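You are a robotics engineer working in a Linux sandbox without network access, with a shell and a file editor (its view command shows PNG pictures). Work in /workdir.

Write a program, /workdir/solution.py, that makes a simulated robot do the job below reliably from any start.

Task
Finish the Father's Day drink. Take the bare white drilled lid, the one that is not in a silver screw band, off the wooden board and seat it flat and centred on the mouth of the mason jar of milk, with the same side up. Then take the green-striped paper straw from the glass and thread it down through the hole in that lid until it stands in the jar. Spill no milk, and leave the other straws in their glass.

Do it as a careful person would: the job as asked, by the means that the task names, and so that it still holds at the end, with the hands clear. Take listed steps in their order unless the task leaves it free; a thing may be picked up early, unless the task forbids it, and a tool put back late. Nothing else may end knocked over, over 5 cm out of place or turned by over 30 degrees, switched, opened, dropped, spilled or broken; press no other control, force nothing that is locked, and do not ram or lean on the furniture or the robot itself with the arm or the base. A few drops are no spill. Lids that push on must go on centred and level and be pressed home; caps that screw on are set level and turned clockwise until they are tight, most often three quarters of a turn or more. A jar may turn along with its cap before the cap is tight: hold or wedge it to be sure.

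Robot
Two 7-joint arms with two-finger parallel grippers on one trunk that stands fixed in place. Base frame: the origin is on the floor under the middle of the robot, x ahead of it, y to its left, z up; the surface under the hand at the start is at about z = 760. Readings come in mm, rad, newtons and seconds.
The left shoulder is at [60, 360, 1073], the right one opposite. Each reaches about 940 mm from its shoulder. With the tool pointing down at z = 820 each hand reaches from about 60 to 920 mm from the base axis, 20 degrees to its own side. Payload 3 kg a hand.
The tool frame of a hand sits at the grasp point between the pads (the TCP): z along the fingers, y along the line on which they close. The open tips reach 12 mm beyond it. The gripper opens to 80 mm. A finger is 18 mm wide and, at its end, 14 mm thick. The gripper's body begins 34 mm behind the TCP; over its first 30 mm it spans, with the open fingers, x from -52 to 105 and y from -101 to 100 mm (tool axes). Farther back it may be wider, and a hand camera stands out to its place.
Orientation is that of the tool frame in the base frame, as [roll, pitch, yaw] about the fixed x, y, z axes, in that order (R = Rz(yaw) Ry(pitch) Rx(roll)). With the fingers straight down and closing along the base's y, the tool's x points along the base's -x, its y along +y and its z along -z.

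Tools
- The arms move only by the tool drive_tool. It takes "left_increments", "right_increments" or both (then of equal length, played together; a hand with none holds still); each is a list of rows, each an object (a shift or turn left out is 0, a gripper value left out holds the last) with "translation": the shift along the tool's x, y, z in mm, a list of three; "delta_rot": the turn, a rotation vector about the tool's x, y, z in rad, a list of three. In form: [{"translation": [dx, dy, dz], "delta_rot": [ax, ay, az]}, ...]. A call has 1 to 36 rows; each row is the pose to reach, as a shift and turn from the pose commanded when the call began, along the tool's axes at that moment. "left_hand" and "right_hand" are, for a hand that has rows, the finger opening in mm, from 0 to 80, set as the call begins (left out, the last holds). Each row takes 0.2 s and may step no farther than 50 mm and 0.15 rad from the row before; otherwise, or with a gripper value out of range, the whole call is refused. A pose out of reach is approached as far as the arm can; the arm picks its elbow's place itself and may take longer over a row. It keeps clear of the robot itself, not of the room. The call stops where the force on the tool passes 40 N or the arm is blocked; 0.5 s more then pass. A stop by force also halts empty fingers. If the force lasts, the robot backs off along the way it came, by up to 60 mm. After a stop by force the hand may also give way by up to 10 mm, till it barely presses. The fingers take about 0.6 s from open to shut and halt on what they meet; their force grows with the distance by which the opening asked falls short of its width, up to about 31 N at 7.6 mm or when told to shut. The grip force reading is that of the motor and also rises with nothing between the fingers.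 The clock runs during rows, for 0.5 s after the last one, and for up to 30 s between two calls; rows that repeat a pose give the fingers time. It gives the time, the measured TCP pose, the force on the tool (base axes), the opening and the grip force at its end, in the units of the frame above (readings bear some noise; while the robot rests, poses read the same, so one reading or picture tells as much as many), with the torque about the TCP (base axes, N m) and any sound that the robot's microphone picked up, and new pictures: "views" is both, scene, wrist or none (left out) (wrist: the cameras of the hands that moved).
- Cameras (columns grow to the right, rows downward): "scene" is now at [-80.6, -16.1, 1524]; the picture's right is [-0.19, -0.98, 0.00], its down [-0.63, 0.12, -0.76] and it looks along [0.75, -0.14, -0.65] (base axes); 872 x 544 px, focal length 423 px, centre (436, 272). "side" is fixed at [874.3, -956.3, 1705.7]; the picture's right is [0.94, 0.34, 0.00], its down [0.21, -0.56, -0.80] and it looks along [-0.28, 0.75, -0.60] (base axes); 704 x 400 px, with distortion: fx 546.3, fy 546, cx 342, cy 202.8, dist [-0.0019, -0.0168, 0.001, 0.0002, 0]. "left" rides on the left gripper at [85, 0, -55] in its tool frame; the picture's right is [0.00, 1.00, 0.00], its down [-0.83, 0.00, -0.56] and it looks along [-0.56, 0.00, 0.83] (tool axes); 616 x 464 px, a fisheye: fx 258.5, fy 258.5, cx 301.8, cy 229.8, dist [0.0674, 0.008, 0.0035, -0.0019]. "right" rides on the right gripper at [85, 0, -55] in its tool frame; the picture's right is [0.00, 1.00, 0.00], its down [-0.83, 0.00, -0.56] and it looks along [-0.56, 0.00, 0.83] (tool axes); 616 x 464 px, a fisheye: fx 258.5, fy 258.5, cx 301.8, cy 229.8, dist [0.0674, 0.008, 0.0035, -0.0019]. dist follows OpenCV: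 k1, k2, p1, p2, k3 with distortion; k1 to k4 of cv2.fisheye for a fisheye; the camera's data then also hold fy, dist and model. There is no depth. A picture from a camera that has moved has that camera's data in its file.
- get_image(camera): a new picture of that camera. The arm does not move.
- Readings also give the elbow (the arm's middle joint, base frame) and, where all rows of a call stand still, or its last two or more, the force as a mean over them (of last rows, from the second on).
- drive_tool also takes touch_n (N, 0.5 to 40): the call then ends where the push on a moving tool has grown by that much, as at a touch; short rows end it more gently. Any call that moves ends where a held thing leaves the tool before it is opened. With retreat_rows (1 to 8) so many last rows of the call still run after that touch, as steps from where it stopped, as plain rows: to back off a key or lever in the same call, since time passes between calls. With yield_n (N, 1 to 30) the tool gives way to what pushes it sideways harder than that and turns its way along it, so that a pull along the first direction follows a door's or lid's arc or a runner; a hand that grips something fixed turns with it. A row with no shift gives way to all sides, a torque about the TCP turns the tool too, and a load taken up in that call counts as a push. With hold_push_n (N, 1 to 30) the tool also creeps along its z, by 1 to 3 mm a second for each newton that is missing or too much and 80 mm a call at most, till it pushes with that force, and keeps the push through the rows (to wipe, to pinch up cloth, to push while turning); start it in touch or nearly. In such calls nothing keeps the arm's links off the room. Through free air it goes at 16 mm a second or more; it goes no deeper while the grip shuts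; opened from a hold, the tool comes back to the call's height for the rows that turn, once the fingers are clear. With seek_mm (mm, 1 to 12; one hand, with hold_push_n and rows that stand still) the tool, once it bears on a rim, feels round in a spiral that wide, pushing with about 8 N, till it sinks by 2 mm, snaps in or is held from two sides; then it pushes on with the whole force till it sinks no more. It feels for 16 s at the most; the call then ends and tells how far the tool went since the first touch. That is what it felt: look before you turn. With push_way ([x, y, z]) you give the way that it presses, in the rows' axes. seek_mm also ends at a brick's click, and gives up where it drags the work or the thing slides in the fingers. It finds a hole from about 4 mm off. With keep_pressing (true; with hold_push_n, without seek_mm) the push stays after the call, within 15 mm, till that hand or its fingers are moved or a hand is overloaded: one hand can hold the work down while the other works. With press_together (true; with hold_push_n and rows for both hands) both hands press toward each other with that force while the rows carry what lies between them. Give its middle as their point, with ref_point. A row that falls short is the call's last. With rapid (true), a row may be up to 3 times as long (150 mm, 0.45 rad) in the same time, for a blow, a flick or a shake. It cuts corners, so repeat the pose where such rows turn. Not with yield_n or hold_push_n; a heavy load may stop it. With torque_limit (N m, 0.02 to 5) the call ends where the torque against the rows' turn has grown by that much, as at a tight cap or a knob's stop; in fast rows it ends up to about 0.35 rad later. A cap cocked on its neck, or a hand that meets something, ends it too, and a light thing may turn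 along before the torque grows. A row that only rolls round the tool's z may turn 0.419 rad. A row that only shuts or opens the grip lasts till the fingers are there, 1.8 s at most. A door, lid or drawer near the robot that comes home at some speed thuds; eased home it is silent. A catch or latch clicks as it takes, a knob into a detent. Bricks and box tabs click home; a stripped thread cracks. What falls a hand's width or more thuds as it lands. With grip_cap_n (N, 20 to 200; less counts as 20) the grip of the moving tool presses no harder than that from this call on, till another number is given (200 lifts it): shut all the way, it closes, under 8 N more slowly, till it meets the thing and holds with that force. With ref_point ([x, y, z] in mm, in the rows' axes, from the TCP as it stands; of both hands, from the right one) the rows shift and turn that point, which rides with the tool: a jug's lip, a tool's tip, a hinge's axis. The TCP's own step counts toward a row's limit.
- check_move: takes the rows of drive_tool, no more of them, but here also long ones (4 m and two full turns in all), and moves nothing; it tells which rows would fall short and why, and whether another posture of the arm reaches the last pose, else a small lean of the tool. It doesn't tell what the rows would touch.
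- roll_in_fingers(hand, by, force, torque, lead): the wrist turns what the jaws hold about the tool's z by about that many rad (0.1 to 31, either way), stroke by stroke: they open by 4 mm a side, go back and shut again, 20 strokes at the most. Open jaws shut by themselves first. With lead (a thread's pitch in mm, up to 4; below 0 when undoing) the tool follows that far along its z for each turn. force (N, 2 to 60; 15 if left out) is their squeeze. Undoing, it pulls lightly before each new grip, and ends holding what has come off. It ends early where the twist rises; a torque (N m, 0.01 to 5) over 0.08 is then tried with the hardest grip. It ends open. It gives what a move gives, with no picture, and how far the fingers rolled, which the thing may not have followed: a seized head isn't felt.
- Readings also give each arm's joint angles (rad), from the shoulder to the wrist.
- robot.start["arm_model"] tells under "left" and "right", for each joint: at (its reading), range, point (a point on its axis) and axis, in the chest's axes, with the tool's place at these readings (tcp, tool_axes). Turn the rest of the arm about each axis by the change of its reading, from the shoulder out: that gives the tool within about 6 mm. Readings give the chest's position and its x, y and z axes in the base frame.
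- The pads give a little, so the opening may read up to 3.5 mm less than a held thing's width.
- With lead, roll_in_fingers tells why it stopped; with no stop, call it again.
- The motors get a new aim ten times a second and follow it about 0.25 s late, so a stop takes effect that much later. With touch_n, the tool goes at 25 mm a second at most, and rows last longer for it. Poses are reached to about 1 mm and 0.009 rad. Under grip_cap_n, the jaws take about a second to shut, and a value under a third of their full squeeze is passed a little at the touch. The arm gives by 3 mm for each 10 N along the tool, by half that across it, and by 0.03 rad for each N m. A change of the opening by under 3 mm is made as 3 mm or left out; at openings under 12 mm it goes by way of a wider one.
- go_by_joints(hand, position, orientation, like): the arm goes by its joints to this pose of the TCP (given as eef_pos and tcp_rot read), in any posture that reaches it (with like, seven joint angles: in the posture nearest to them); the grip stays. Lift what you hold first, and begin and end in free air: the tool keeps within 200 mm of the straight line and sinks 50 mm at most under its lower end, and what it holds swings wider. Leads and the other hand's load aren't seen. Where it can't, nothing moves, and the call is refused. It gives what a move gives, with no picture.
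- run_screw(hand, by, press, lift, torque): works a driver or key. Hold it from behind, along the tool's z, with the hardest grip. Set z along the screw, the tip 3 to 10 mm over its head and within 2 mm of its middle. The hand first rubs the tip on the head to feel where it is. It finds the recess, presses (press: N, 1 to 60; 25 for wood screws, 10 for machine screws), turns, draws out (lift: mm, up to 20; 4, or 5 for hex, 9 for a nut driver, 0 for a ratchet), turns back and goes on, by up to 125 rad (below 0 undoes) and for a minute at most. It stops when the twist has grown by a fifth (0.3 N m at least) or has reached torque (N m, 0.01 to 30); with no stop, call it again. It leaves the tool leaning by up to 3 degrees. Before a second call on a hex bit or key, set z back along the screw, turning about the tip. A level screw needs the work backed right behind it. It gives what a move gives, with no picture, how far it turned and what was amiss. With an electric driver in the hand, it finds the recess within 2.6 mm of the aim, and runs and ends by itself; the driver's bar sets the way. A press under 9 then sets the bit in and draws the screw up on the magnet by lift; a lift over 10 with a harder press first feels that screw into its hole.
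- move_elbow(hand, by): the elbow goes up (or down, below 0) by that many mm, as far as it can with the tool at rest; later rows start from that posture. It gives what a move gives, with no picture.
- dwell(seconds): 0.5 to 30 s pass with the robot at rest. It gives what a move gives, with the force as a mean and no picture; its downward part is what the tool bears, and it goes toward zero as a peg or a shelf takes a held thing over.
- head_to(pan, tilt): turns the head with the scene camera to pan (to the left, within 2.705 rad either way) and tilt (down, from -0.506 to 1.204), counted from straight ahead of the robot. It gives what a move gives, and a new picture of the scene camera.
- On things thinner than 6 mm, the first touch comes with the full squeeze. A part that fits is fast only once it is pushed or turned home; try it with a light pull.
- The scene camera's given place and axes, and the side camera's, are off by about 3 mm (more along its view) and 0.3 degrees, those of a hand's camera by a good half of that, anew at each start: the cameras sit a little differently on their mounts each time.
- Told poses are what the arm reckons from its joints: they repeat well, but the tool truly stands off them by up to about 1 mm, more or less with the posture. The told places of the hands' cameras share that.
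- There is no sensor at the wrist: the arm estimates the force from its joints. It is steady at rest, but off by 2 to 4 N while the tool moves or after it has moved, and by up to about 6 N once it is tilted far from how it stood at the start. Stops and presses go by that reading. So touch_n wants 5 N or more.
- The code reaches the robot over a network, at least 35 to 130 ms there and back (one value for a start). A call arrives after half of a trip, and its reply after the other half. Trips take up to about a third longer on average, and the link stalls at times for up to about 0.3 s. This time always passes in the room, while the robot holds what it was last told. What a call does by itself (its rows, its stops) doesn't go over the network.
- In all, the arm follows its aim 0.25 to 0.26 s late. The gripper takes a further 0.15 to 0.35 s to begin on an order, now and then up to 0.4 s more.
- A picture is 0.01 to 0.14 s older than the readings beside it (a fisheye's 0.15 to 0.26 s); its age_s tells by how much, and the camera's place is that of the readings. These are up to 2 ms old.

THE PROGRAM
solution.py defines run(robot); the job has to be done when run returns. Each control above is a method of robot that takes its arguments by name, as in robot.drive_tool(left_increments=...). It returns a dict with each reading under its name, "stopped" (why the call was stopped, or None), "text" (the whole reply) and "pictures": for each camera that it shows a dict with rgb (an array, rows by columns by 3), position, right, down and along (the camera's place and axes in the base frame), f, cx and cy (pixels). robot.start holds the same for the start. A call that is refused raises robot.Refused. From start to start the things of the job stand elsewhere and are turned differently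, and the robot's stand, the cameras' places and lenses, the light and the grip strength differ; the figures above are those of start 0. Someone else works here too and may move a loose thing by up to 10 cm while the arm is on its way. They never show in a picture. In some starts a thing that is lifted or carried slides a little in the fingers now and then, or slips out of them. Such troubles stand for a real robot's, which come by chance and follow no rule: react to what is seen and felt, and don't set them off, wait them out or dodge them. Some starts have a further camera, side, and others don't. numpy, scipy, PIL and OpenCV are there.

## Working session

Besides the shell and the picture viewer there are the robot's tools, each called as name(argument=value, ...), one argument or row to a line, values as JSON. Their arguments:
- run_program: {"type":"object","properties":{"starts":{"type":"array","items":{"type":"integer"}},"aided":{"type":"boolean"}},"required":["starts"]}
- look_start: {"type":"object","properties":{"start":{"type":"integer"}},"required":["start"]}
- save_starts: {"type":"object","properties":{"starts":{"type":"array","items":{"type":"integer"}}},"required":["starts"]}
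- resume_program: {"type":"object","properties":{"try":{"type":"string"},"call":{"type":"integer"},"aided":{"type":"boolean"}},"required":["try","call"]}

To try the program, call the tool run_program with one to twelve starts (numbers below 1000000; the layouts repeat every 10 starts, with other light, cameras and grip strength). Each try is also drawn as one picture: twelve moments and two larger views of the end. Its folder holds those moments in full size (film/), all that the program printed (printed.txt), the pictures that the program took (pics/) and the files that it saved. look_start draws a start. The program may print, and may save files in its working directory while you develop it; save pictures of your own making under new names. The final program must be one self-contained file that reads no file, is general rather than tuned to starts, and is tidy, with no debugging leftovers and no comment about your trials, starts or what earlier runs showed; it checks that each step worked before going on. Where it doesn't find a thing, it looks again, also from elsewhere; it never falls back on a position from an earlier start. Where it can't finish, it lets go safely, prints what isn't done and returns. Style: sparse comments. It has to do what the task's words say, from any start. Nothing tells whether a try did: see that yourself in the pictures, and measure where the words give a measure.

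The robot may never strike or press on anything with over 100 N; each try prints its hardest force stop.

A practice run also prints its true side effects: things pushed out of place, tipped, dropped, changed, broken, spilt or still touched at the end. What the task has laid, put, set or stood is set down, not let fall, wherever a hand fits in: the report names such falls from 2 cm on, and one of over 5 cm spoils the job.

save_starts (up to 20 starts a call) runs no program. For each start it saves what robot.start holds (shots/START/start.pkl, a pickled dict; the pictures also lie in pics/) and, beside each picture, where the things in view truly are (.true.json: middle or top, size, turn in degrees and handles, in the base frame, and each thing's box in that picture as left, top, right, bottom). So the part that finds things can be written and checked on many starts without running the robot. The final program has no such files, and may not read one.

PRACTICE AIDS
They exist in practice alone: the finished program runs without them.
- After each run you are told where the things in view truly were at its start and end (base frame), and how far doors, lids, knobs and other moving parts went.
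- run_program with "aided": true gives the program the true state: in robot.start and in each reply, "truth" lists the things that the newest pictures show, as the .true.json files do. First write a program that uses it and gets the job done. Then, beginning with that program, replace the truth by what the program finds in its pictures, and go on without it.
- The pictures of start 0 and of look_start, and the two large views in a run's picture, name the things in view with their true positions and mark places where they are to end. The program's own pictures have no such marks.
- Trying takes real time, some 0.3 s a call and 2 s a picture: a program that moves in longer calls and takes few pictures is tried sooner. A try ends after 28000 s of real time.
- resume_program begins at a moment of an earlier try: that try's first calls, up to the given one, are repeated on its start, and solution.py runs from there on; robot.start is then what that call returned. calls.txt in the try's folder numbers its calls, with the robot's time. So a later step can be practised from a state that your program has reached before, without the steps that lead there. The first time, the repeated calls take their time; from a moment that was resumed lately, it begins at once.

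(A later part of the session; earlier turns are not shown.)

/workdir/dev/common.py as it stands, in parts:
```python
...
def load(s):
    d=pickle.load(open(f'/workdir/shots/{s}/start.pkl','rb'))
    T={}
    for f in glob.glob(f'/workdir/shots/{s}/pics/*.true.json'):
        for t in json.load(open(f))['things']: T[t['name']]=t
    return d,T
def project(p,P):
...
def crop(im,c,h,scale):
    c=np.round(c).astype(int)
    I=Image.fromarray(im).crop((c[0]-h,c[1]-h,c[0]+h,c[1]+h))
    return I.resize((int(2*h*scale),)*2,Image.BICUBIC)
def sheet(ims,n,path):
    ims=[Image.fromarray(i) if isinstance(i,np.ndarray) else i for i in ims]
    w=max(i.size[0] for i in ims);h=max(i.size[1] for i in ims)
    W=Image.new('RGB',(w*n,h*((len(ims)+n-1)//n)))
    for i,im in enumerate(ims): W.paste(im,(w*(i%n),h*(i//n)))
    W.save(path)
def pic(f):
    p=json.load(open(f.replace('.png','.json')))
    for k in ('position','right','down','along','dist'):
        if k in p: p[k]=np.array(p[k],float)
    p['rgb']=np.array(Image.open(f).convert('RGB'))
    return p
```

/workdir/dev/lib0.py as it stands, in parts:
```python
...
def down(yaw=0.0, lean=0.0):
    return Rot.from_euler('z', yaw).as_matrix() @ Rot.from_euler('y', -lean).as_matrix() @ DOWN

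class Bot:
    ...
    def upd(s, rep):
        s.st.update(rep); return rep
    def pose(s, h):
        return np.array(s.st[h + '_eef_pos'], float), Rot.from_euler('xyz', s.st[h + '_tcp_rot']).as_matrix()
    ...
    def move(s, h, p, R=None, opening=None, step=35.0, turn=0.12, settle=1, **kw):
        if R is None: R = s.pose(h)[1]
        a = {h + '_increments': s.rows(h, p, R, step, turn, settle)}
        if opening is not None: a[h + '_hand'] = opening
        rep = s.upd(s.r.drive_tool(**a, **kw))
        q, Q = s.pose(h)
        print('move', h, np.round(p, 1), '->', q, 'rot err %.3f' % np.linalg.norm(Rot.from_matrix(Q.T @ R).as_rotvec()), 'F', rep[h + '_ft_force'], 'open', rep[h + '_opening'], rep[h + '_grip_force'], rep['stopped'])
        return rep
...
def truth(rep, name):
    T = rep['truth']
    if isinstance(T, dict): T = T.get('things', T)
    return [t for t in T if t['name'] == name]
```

```bash
cd /workdir && python3 -c "
import sys; sys.path.insert(0,'dev')
from common import *
fs=sorted(glob.glob('runs/003_start1/pics/*_left.png'))+sorted(glob.glob('runs/003_start1/pics/*_right.png'))
print(fs)
sheet([Image.open(f).convert('RGB') for f in fs],3,'/tmp/a.png')
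"
```

```text
['runs/003_start1/pics/000_left.png', 'runs/003_start1/pics/008_left.png', 'runs/003_start1/pics/010_left.png', 'runs/003_start1/pics/012_left.png', 'runs/003_start1/pics/015_left.png', 'runs/003_start1/pics/017_left.png', 'runs/003_start1/pics/000_right.png', 'runs/003_start1/pics/021_right.png', 'runs/003_start1/pics/023_right.png', 'runs/003_start1/pics/025_right.png', 'runs/003_start1/pics/027_right.png', 'runs/003_start1/pics/030_right.png', 'runs/003_start1/pics/032_right.png', 'runs/003_start1/pics/034_right.png', 'runs/003_start1/pics/036_right.png']
```

View /tmp/a.png

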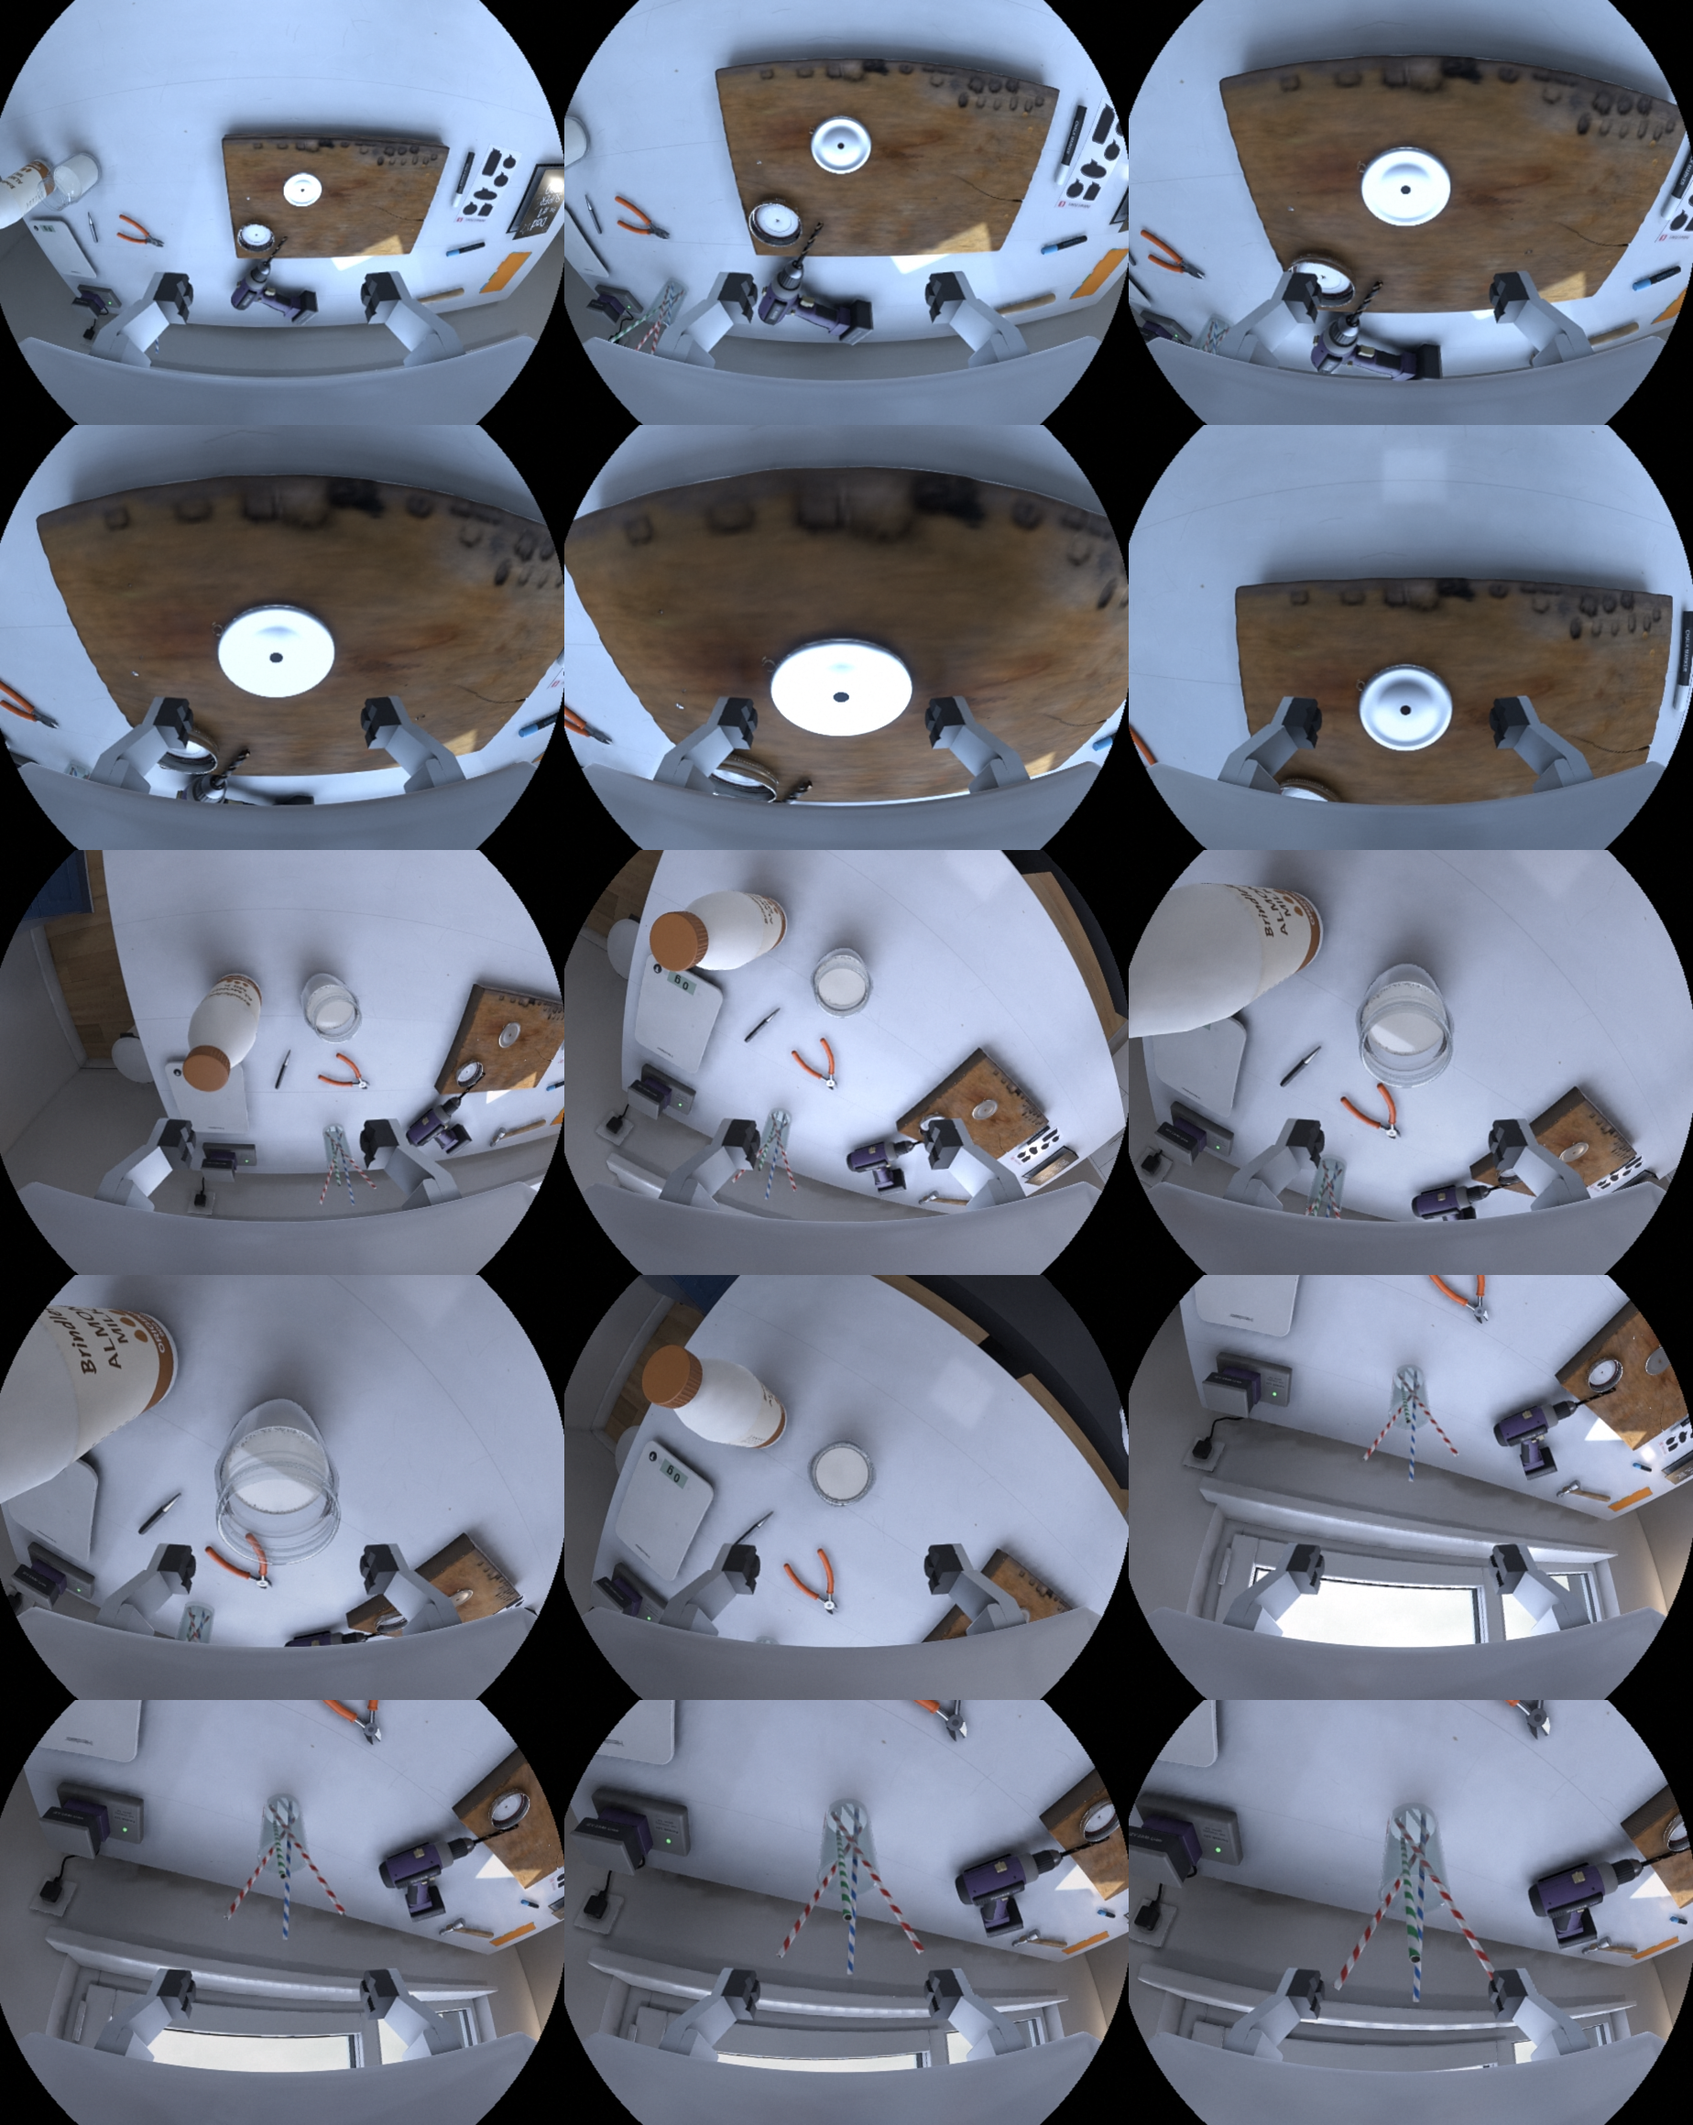

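```bash
cd /workdir && grep -h "^move" runs/008_start0/printed.txt | cut -c1-170 | head -30; sed -n 1,12p runs/008_start0/calls.txt | cut -c1-200
```

```text
move right [ 450 -480 1150] -> [ 449.4 -480.3 1149.7] rot err 0.003 F [-2.0, 0.6, -0.9] open 80.1 0.1 None
move left [550. 170. 855.] -> [550.1 170.1 855. ] rot err 0.006 F [0.5, -1.4, 2.5] open 80.1 0.0 None
move left [550. 170. 811.] -> [549.7 170.3 810.7] rot err 0.004 F [-0.6, -1.1, 1.6] open 80.1 0.0 None
move left [550. 170. 800.] -> [550.2 170.2 806.2] rot err 0.006 F [-0.1, -0.2, 1.7] open 80.1 0.0 stopped in row 7 (left hand): the force on the tool changed by as much a
move left [550.  170.  806.6] -> [550.3 170.1 806.5] rot err 0.004 F [0.7, -0.8, 2.6] open 80.1 0.0 None
move left [550. 170. 950.] -> [549.3 170.1 949.8] rot err 0.003 F [0.8, 0.8, -0.1] open 66.8 17.9 None
move left [461. -98. 950.] -> [461.5 -98.6 950.9] rot err 0.008 F [0.7, 0.3, 0.0] open 66.8 18.4 None
move left [461.  -98.  903.5] -> [461.  -98.  903.7] rot err 0.007 F [1.2, 0.4, 1.9] open 66.3 17.2 None
move left [461.  -98.  897.5] -> [461.4 -97.8 897. ] rot err 0.006 F [0.2, -0.2, 2.2] open 66.3 17.1 None
move left [461.  -98.  896.5] -> [461.4 -97.8 897.1] rot err 0.010 F [0.7, -1.1, 2.1] open 66.3 17.0 None
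move left [461.  -98.  895.5] -> [460.5 -97.8 894.8] rot err 0.006 F [-0.6, -1.5, 1.9] open 66.3 17.4 None
move left [461.  -98.  894.5] -> [461.6 -97.9 894.4] rot err 0.006 F [-0.8, -0.3, 2.1] open 66.3 16.8 None
move left [461.  -98.  893.5] -> [460.4 -98.7 893.5] rot err 0.008 F [1.4, 0.2, 1.8] open 66.3 17.0 None
move left [461.  -98.  892.5] -> [461.3 -97.8 893.5] rot err 0.007 F [0.5, -1.8, 4.1] open 66.3 16.4 None
move left [461.  -98.  891.5] -> [460.8 -97.9 893.1] rot err 0.007 F [-0.2, -1.3, 5.5] open 66.3 16.4 None
move left [461. -98. 930.] -> [460.7 -98.2 928. ] rot err 0.008 F [1.7, 0.1, 2.4] open 80.1 0.1 None
move left [ 450  300 1100] -> [ 448.1  300.  1100.1] rot err 0.006 F [0.0, -0.8, 0.7] open 80.1 0.1 None
move right [ 767.7 -263.5 1056.1] -> [ 767.2 -264.4 1056.2] rot err 0.001 F [-3.5, 0.3, 0.3] open 19.8 0.0 None
move right [ 804.4 -247.2  969.9] -> [ 805.2 -246.6  969.6] rot err 0.001 F [-1.1, 0.7, -0.7] open 19.8 0.0 None
move right [ 819.4 -240.5  934.6] -> [ 818.8 -239.9  934.8] rot err 0.001 F [-1.2, 0.0, -0.7] open 13.8 0.0 None
move right [ 763.8 -265.2 1065.1] -> [ 763.7 -265.5 1065.7] rot err 0.002 F [-0.1, -0.2, -1.5] open 21.6 0.0 None
1 2.2 s drive_tool
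2 5.0 s drive_tool
3 6.1 s drive_tool
4 8.1 s drive_tool
5 9.1 s drive_tool
6 11.1 s drive_tool
7 13.9 s drive_tool
8 17.7 s drive_tool
9 19.0 s drive_tool
10 19.1 s get_image
11 21.4 s drive_tool
12 22.6 s drive_tool
```

```bash
cd /workdir && python3 -c "
import sys; sys.path.insert(0,'dev')
from common import *
fs=['runs/008_start0/pics/013_left.png','runs/008_start0/pics/022_left.png','runs/008_start0/pics/026_left.png','runs/007_start0/pics/006_right.png','runs/007_start0/pics/009_right.png','runs/007_start5/pics/'+sorted(f for f in __import__('os').listdir('runs/007_start5/pics') if f.endswith('right.png'))[-1]]
sheet([Image.open(f).convert('RGB') for f in fs],3,'/tmp/a.png')
"
```

```text
(no output)
```

View /tmp/a.png

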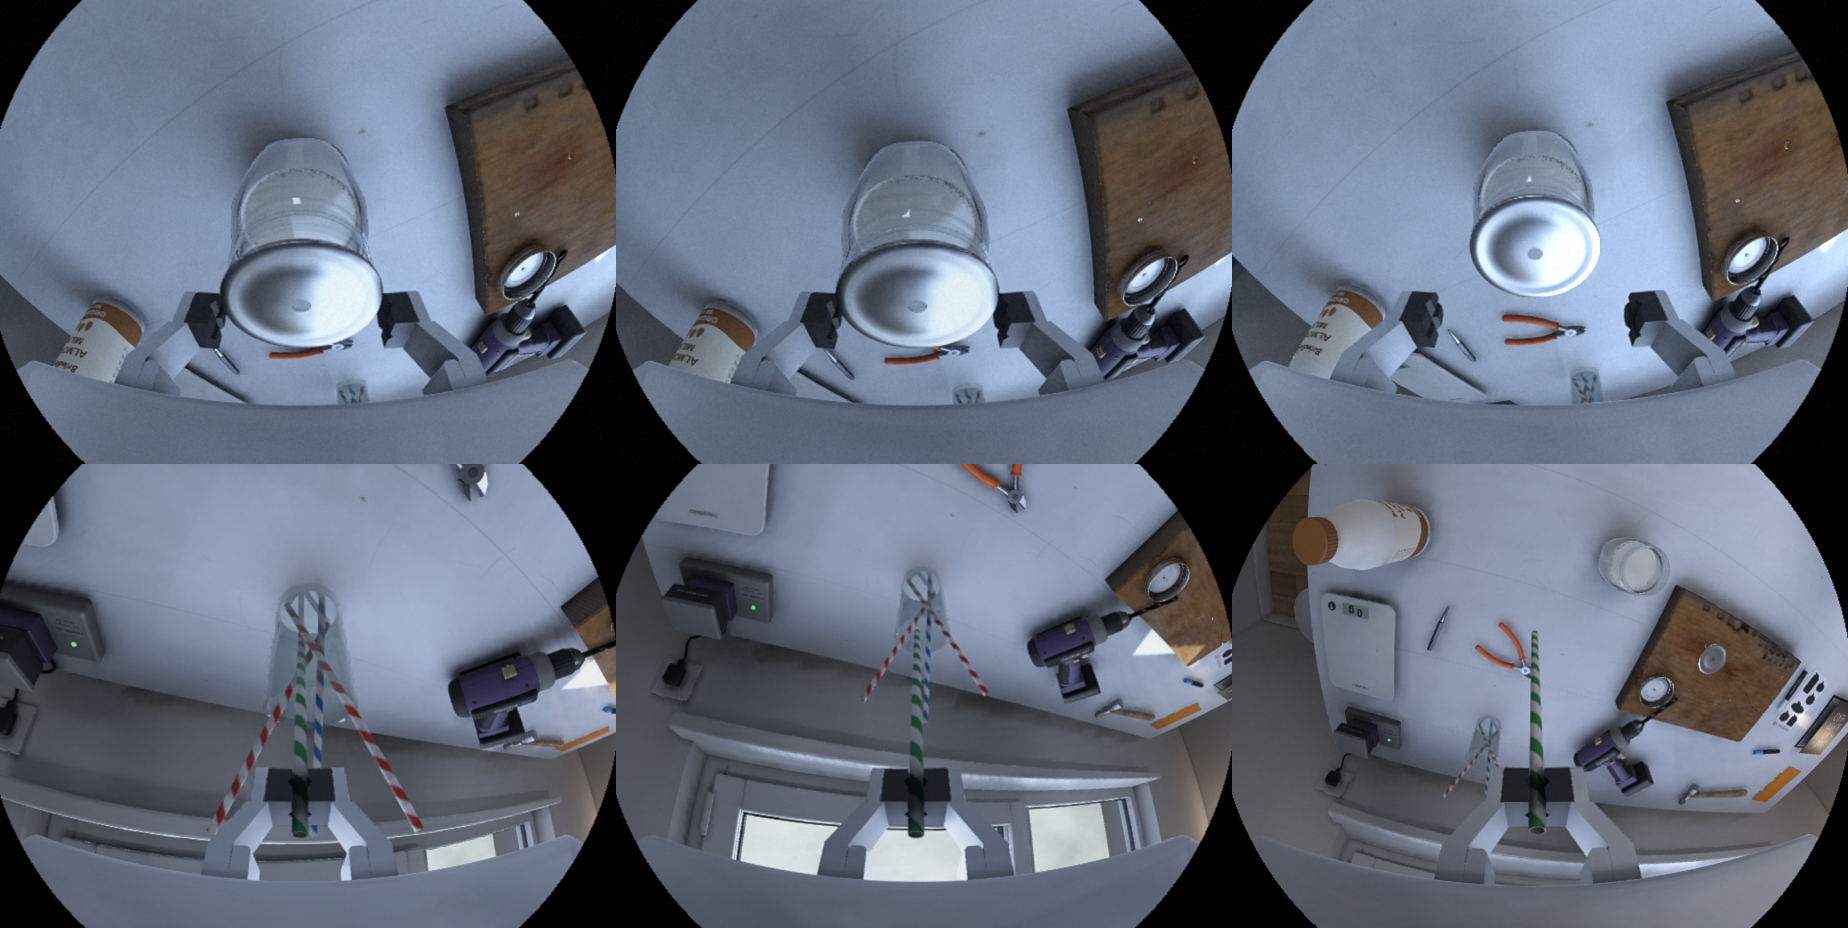

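```bash
cd /workdir && cat > dev/e10.py <<'EOF'
def run(robot):
    b = Bot(robot)
    jar = np.array(truth(b.st, 'mason jar')[0]['centre'])
    b.move('left', [450, 350, 1100], down())
    R = down(0.3)
    b.move('right', [jar[0], jar[1], 1090], R)
    def tip():
        p, Q = b.pose('right'); return p + 183 * Q[:, 2], p
    t0, p0 = tip(); cmd = np.zeros(3)
    def rel(d, n=1, settle=1, **kw):
        d = np.array(d, float); v = R.T @ d
        rows = [{'translation': (v * min(k, n) / n).tolist()} for k in range(1, n + settle + 1)]
        b.upd(robot.drive_tool(right_increments=rows, **kw)); cmd[:] += d
        t, p = tip()
        print('D', d, n, settle, 'tip err', np.round(t - t0 - cmd, 2), 'tcp err', np.round(p - p0 - cmd, 2), b.st['right_tcp_rot'])
    for k in range(3): rel([0, 0, 0])
    for k in range(2): b.upd(robot.dwell(seconds=1)); print('dwell', np.round(tip()[0] - t0, 2))
    for k in range(5): rel([0.5, 0, 0])
    for k in range(5): rel([-0.5, 0, 0])
    for k in range(5): rel([0, 0.5, 0])
    for k in range(5): rel([0, -0.5, 0])
    for k in range(8): rel([0, 0, -3], 2)
    for k in range(3): rel([0, 0, 8], 2)
    for k in range(6): rel([0, 0, -20], 5) if k < 1 else rel([0, 0, 20 * (-1) ** (k + 1)], 5)
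EOF
cat dev/lib0.py dev/e10.py > solution.py
```

```text
(no output)
```

run_program(
  starts=[0,1],
  aided=true,
)

```text
start 0: the program ran to its end; ended at 53 s after 44 calls; force stops 0; side effects: none; picture: runs/012_start0/film.png
truly, at the start (base frame, mm): drilled jar lid middle [550.0, 170.0, 795.0], turned -90.0 degrees; mason jar middle [461.0, -98.0, 821.0], turned -115.0 degrees; paper straw middle [852.0, -226.0, 858.0], turned -156.0 degrees; bottle cap middle [510.0, -430.0, 977.0], turned -105.0 degrees; original almond milk bottle middle [510.0, -430.0, 871.0], turned -105.0 degrees; screw band middle [653.0, 83.0, 801.0], turned -15.0 degrees; pine backing board middle [591.0, 240.0, 776.0], turned -90.0 degrees; pilot-holed jar lid middle [653.0, 83.0, 796.0], turned -15.0 degrees; clippers handle middle [663.0, -200.0, 765.0], turned to 20.0 degrees (shut 0.0, open 20.0)
truly, at the end (base frame, mm): drilled jar lid middle [550.0, 170.0, 795.0], turned -90.0 degrees; mason jar middle [461.0, -98.0, 821.0], turned -115.0 degrees; paper straw middle [852.0, -226.0, 858.0], turned -156.0 degrees; bottle cap middle [510.0, -430.0, 977.0], turned -105.0 degrees; pine backing board middle [591.0, 240.0, 776.0], turned -90.0 degrees; chalk marker middle [532.0, 531.0, 768.0], turned -86.0 degrees; screw band middle [653.0, 83.0, 801.0], turned -15.0 degrees; clippers handle middle [663.0, -200.0, 765.0], turned to 20.0 degrees (shut 0.0, open 20.0); pilot-holed jar lid middle [653.0, 83.0, 796.0], turned -15.0 degrees; marker cap middle [582.0, 535.0, 768.0], turned -86.0 degrees; original almond milk bottle middle [510.0, -430.0, 871.0], turned -105.0 degrees; wire clippers middle [699.0, -211.0, 765.0], turned 70.0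 degrees; tall chalkboard sticker middle [491.0, 610.0, 761.0], turned -94.0 degrees
truly, parts that move: clippers handle turns from 0 (shut) to 20 (open) degrees: 20 at the start, 20 to 20 on the way, 20 at the end; drill chuck turns from 0 (shut) to 360 (open) degrees: -0 at the start, -0 to -0 on the way, -0 at the end
001, -2.841]
D [0.  0.5 0. ] 1 1 tip err [ 1.07 -0.75  0.1 ] tcp err [ 0.9 -0.8  0.1] [3.14, -0.001, -2.841]
D [0.  0.5 0. ] 1 1 tip err [ 1.27 -0.25  0.2 ] tcp err [ 1.1 -0.3  0.2] [3.14, -0.001, -2.841]
D [0.  0.5 0. ] 1 1 tip err [ 1.27 -0.75  0.3 ] tcp err [ 1.1 -0.8  0.3] [3.14, -0.001, -2.841]
D [0.  0.5 0. ] 1 1 tip err [0.37 0.15 0.2 ] tcp err [0.2 0.1 0.2] [3.14, -0.001, -2.841]
D [ 0.  -0.5  0. ] 1 1 tip err [0.67 0.15 0.2 ] tcp err [0.5 0.1 0.2] [3.14, -0.001, -2.841]
D [ 0.  -0.5  0. ] 1 1 tip err [ 0.57 -0.75  0.5 ] tcp err [ 0.4 -0.8  0.5] [3.14, -0.001, -2.841]
D [ 0.  -0.5  0. ] 1 1 tip err [ 0.47 -0.15  0.4 ] tcp err [ 0.3 -0.2  0.4] [3.14, -0.001, -2.841]
D [ 0.  -0.5  0. ] 1 1 tip err [ 1.37 -0.75  0.3 ] tcp err [ 1.2 -0.8  0.3] [3.14, -0.001, -2.841]
D [ 0.  -0.5  0. ] 1 1 tip err [ 1.27 -0.15  0.3 ] tcp err [ 1.1 -0.2  0.3] [3.14, -0.001, -2.841]
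D [ 0.  0. -3.] 2 1 tip err [ 1.47 -0.05  0.8 ] tcp err [ 1.3 -0.1  0.8] [3.14, -0.001, -2.841]
D [ 0.  0. -3.] 2 1 tip err [ 1.03 -0.15  0.2 ] tcp err [ 1.2 -0.1  0.2] [3.14, -0.003, -2.841]
D [ 0.  0. -3.] 2 1 tip err [ 1.03 -0.35  0.6 ] tcp err [ 1.2 -0.3  0.6] [3.14, -0.003, -2.841]
D [ 0.  0. -3.] 2 1 tip err [ 1.07 -0.35  0.6 ] tcp err [ 0.9 -0.4  0.6] [3.14, -0.001, -2.841]
D [ 0.  0. -3.] 2 1 tip err [ 1.27 -0.05 -0.  ] tcp err [ 1.1 -0.1  0. ] [3.14, -0.001, -2.841]
D [ 0.  0. -3.] 2 1 tip err [ 1.37 -0.15  0.4 ] tcp err [ 1.2 -0.2  0.4] [3.14, -0.001, -2.841]
D [ 0.  0. -3.] 2 1 tip err [ 1.17 -0.05  0.4 ] tcp err [ 1.  -0.1  0.4] [3.14, -0.001, -2.841]
D [ 0.  0. -3.] 2 1 tip err [ 1.27 -0.25  0.2 ] tcp err [ 1.1 -0.3  0.2] [3.14, -0.001, -2.841]
D [0. 0. 8.] 2 1 tip err [1.17 0.05 0.6 ] tcp err [1.  0.  0.6] [3.14, -0.001, -2.841]
D [0. 0. 8.] 2 1 tip err [ 0.43 -0.35  0.3 ] tcp err [ 0.6 -0.3  0.3] [3.14, -0.003, -2.841]
D [0. 0. 8.] 2 1 tip err [ 1.17 -0.15  0.3 ] tcp err [ 1.  -0.2  0.3] [3.14, -0.001, -2.841]
D [  0.   0. -20.] 5 1 tip err [ 0.93 -0.25  0.8 ] tcp err [ 1.1 -0.2  0.8] [3.14, -0.003, -2.841]
D [ 0.  0. 20.] 5 1 tip err [0.97 0.05 0.6 ] tcp err [0.8 0.  0.6] [3.14, -0.001, -2.841]
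D [  0.   0. -20.] 5 1 tip err [ 0.73 -0.05 -0.2 ] tcp err [ 0.9  0.  -0.2] [3.14, -0.003, -2.841]
D [ 0.  0. 20.] 5 1 tip err [ 0.87 -0.95  0.5 ] tcp err [ 0.7 -1.   0.5] [3.14, -0.001, -2.841]
D [  0.   0. -20.] 5 1 tip err [ 1.17 -0.15  0.4 ] tcp err [ 1.  -0.2  0.4] [3.14, -0.001, -2.841]
D [ 0.  0. 20.] 5 1 tip err [ 0.67 -0.15  0.5 ] tcp err [ 0.5 -0.2  0.5] [3.14, -0.001, -2.841]

start 1: the program ran to its end; ended at 51 s after 44 calls; force stops 0; side effects: none; picture: runs/012_start1/film.png
truly, at the start (base frame, mm): drilled jar lid middle [650.0, 220.0, 795.0], turned -90.0 degrees; mason jar middle [604.0, -231.0, 821.0], turned -24.0 degrees; paper straw middle [952.0, -176.0, 858.0], turned -156.0 degrees; bottle cap middle [610.0, -380.0, 977.0], turned -105.0 degrees; original almond milk bottle middle [610.0, -380.0, 871.0], turned -105.0 degrees; screw band middle [753.0, 133.0, 801.0], turned -15.0 degrees; pine backing board middle [691.0, 290.0, 776.0], turned -90.0 degrees; pilot-holed jar lid middle [753.0, 133.0, 796.0], turned -15.0 degrees; centre punch middle [766.0, -298.0, 765.0], turned -15.0 degrees; clippers handle middle [763.0, -150.0, 765.0], turned to 20.0 degrees (shut 0.0, open 20.0); kitchen scale tare button middle [764.0, -520.0, 779.0], slid to -0.0 (shut 0.0, open 2.0); wire clippers middle [799.0, -161.0, 765.0], turned 70.0 degrees; drill chuck middle [853.0, 144.0, 796.0], turned to -0.0 degrees (shut 0.0, open 360.0)
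truly, at the end (base frame, mm): drilled jar lid middle [650.0, 220.0, 795.0], turned -90.0 degrees; mason jar middle [604.0, -231.0, 821.0], turned -24.0 degrees; paper straw middle [952.0, -176.0, 858.0], turned -156.0 degrees; bottle cap middle [610.0, -380.0, 977.0], turned -105.0 degrees; original almond milk bottle middle [610.0, -380.0, 871.0], turned -105.0 degrees; clippers handle middle [763.0, -150.0, 765.0], turned to 20.0 degrees (shut 0.0, open 20.0); centre punch middle [766.0, -298.0, 765.0], turned -15.0 degrees; wire clippers middle [799.0, -161.0, 765.0], turned 70.0 degrees; pine backing board middle [691.0, 290.0, 776.0], turned -90.0 degrees; paper straw middle [953.0, -143.0, 859.0], turned 110.0 degrees; chalk marker middle [632.0, 581.0, 768.0], turned -86.0 degrees
truly, parts that move: clippers handle turns from 0 (shut) to 20 (open) degrees: 20 at the start, 20 to 20 on the way, 20 at the end; kitchen scale tare button slides from 0 (shut) to 2 (open) mm: -0 at the start, -0 to -0 on the way, -0 at the end; drill chuck turns from 0 (shut) to 360 (open) degrees: -0 at the start, -0 to -0 on the way, -0 at the end
[ 0.34 -0.46  0.1 ] tcp err [ 0.  -0.6  0.1] [3.142, -0.002, -2.845]
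D [0.  0.5 0. ] 1 1 tip err [ 0.34 -1.06  0.1 ] tcp err [ 0.  -1.2  0.1] [3.142, -0.002, -2.845]
D [0.  0.5 0. ] 1 1 tip err [ 0.24 -0.36  0.1 ] tcp err [-0.1 -0.5  0.1] [3.142, -0.002, -2.845]
D [0.  0.5 0. ] 1 1 tip err [ 0.24 -0.96  0.1 ] tcp err [-0.1 -1.1  0.1] [3.142, -0.002, -2.845]
D [ 0.  -0.5  0. ] 1 1 tip err [ 0.24 -0.46  0.1 ] tcp err [-0.1 -0.6  0.1] [3.142, -0.002, -2.845]
D [ 0.  -0.5  0. ] 1 1 tip err [0.24 0.04 0.1 ] tcp err [-0.1 -0.1  0.1] [3.142, -0.002, -2.845]
D [ 0.  -0.5  0. ] 1 1 tip err [ 0.34 -0.36  0.2 ] tcp err [ 0.  -0.5  0.2] [3.142, -0.002, -2.845]
D [ 0.  -0.5  0. ] 1 1 tip err [0.34 0.14 0.2 ] tcp err [0.  0.  0.2] [3.142, -0.002, -2.845]
D [ 0.  -0.5  0. ] 1 1 tip err [ 0.44 -0.46  0.3 ] tcp err [ 0.1 -0.6  0.3] [3.142, -0.002, -2.845]
D [ 0.  0. -3.] 2 1 tip err [ 0.16 -0.51  0.8 ] tcp err [ 0.  -0.6  0.8] [3.142, -0.003, -2.845]
D [ 0.  0. -3.] 2 1 tip err [ 0.46 -0.41  1.1 ] tcp err [ 0.3 -0.5  1.1] [3.142, -0.003, -2.845]
D [ 0.  0. -3.] 2 1 tip err [ 0.36 -0.21  0.2 ] tcp err [ 0.2 -0.3  0.2] [3.142, -0.003, -2.845]
D [ 0.  0. -3.] 2 1 tip err [ 0.44 -0.46  1.  ] tcp err [ 0.1 -0.6  1. ] [3.142, -0.002, -2.845]
D [ 0.  0. -3.] 2 1 tip err [ 0.56 -0.31  0.2 ] tcp err [ 0.4 -0.4  0.2] [3.142, -0.003, -2.845]
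D [ 0.  0. -3.] 2 1 tip err [ 0.36 -0.41  0.9 ] tcp err [ 0.2 -0.5  0.9] [3.142, -0.003, -2.845]
D [ 0.  0. -3.] 2 1 tip err [ 0.46 -0.31 -0.2 ] tcp err [ 0.3 -0.4 -0.2] [3.142, -0.003, -2.845]
D [ 0.  0. -3.] 2 1 tip err [ 0.56 -0.31  0.6 ] tcp err [ 0.4 -0.4  0.6] [3.142, -0.003, -2.845]
D [0. 0. 8.] 2 1 tip err [ 0.54 -0.26  0.4 ] tcp err [ 0.2 -0.4  0.4] [3.142, -0.002, -2.845]
D [0. 0. 8.] 2 1 tip err [ 0.16 -0.51  0.6 ] tcp err [ 0.  -0.6  0.6] [3.142, -0.003, -2.845]
D [0. 0. 8.] 2 1 tip err [ 0.64 -0.56  0.6 ] tcp err [ 0.3 -0.7  0.6] [3.142, -0.002, -2.845]
D [  0.   0. -20.] 5 1 tip err [ 0.56 -0.61  0.5 ] tcp err [ 0.4 -0.7  0.5] [3.142, -0.003, -2.845]
D [ 0.  0. 20.] 5 1 tip err [ 0.84 -0.36  0.7 ] tcp err [ 0.5 -0.5  0.7] [3.142, -0.002, -2.845]
D [  0.   0. -20.] 5 1 tip err [ 0.56 -0.41 -0.  ] tcp err [ 0.4 -0.5  0. ] [3.142, -0.003, -2.845]
D [ 0.  0. 20.] 5 1 tip err [ 0.84 -0.46  0.9 ] tcp err [ 0.5 -0.6  0.9] [3.142, -0.002, -2.845]
D [  0.   0. -20.] 5 1 tip err [ 0.56 -0.31  0.3 ] tcp err [ 0.4 -0.4  0.3] [3.142, -0.003, -2.845]
D [ 0.  0. 20.] 5 1 tip err [ 0.64 -0.36  0.6 ] tcp err [ 0.3 -0.5  0.6] [3.142, -0.002, -2.845]
```

```bash
cd /workdir && python3 -c "
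import sys; sys.path.insert(0,'dev')
from common import *
ims=[]
for s in range(20):
    d,T=load(s)
    j=np.array(T['mason jar'].get('middle',T['mason jar'].get('centre')),float)
    for c in ('scene','right'):
        p=d['pictures'][c]
        ims.append(crop(p['rgb'],project(p,j+[0,0,10]),50,2.2))
sheet(ims,8,'/tmp/a.png')
ims=[]
for f in ('021','023','025','027'):
    p=pic('runs/003_start1/pics/%s_right.png'%f)
    ims.append(crop(p['rgb'],project(p,[604,-231,850]),110,4))
sheet(ims,2,'/tmp/b.png')
"
```

```text
(no output)
```

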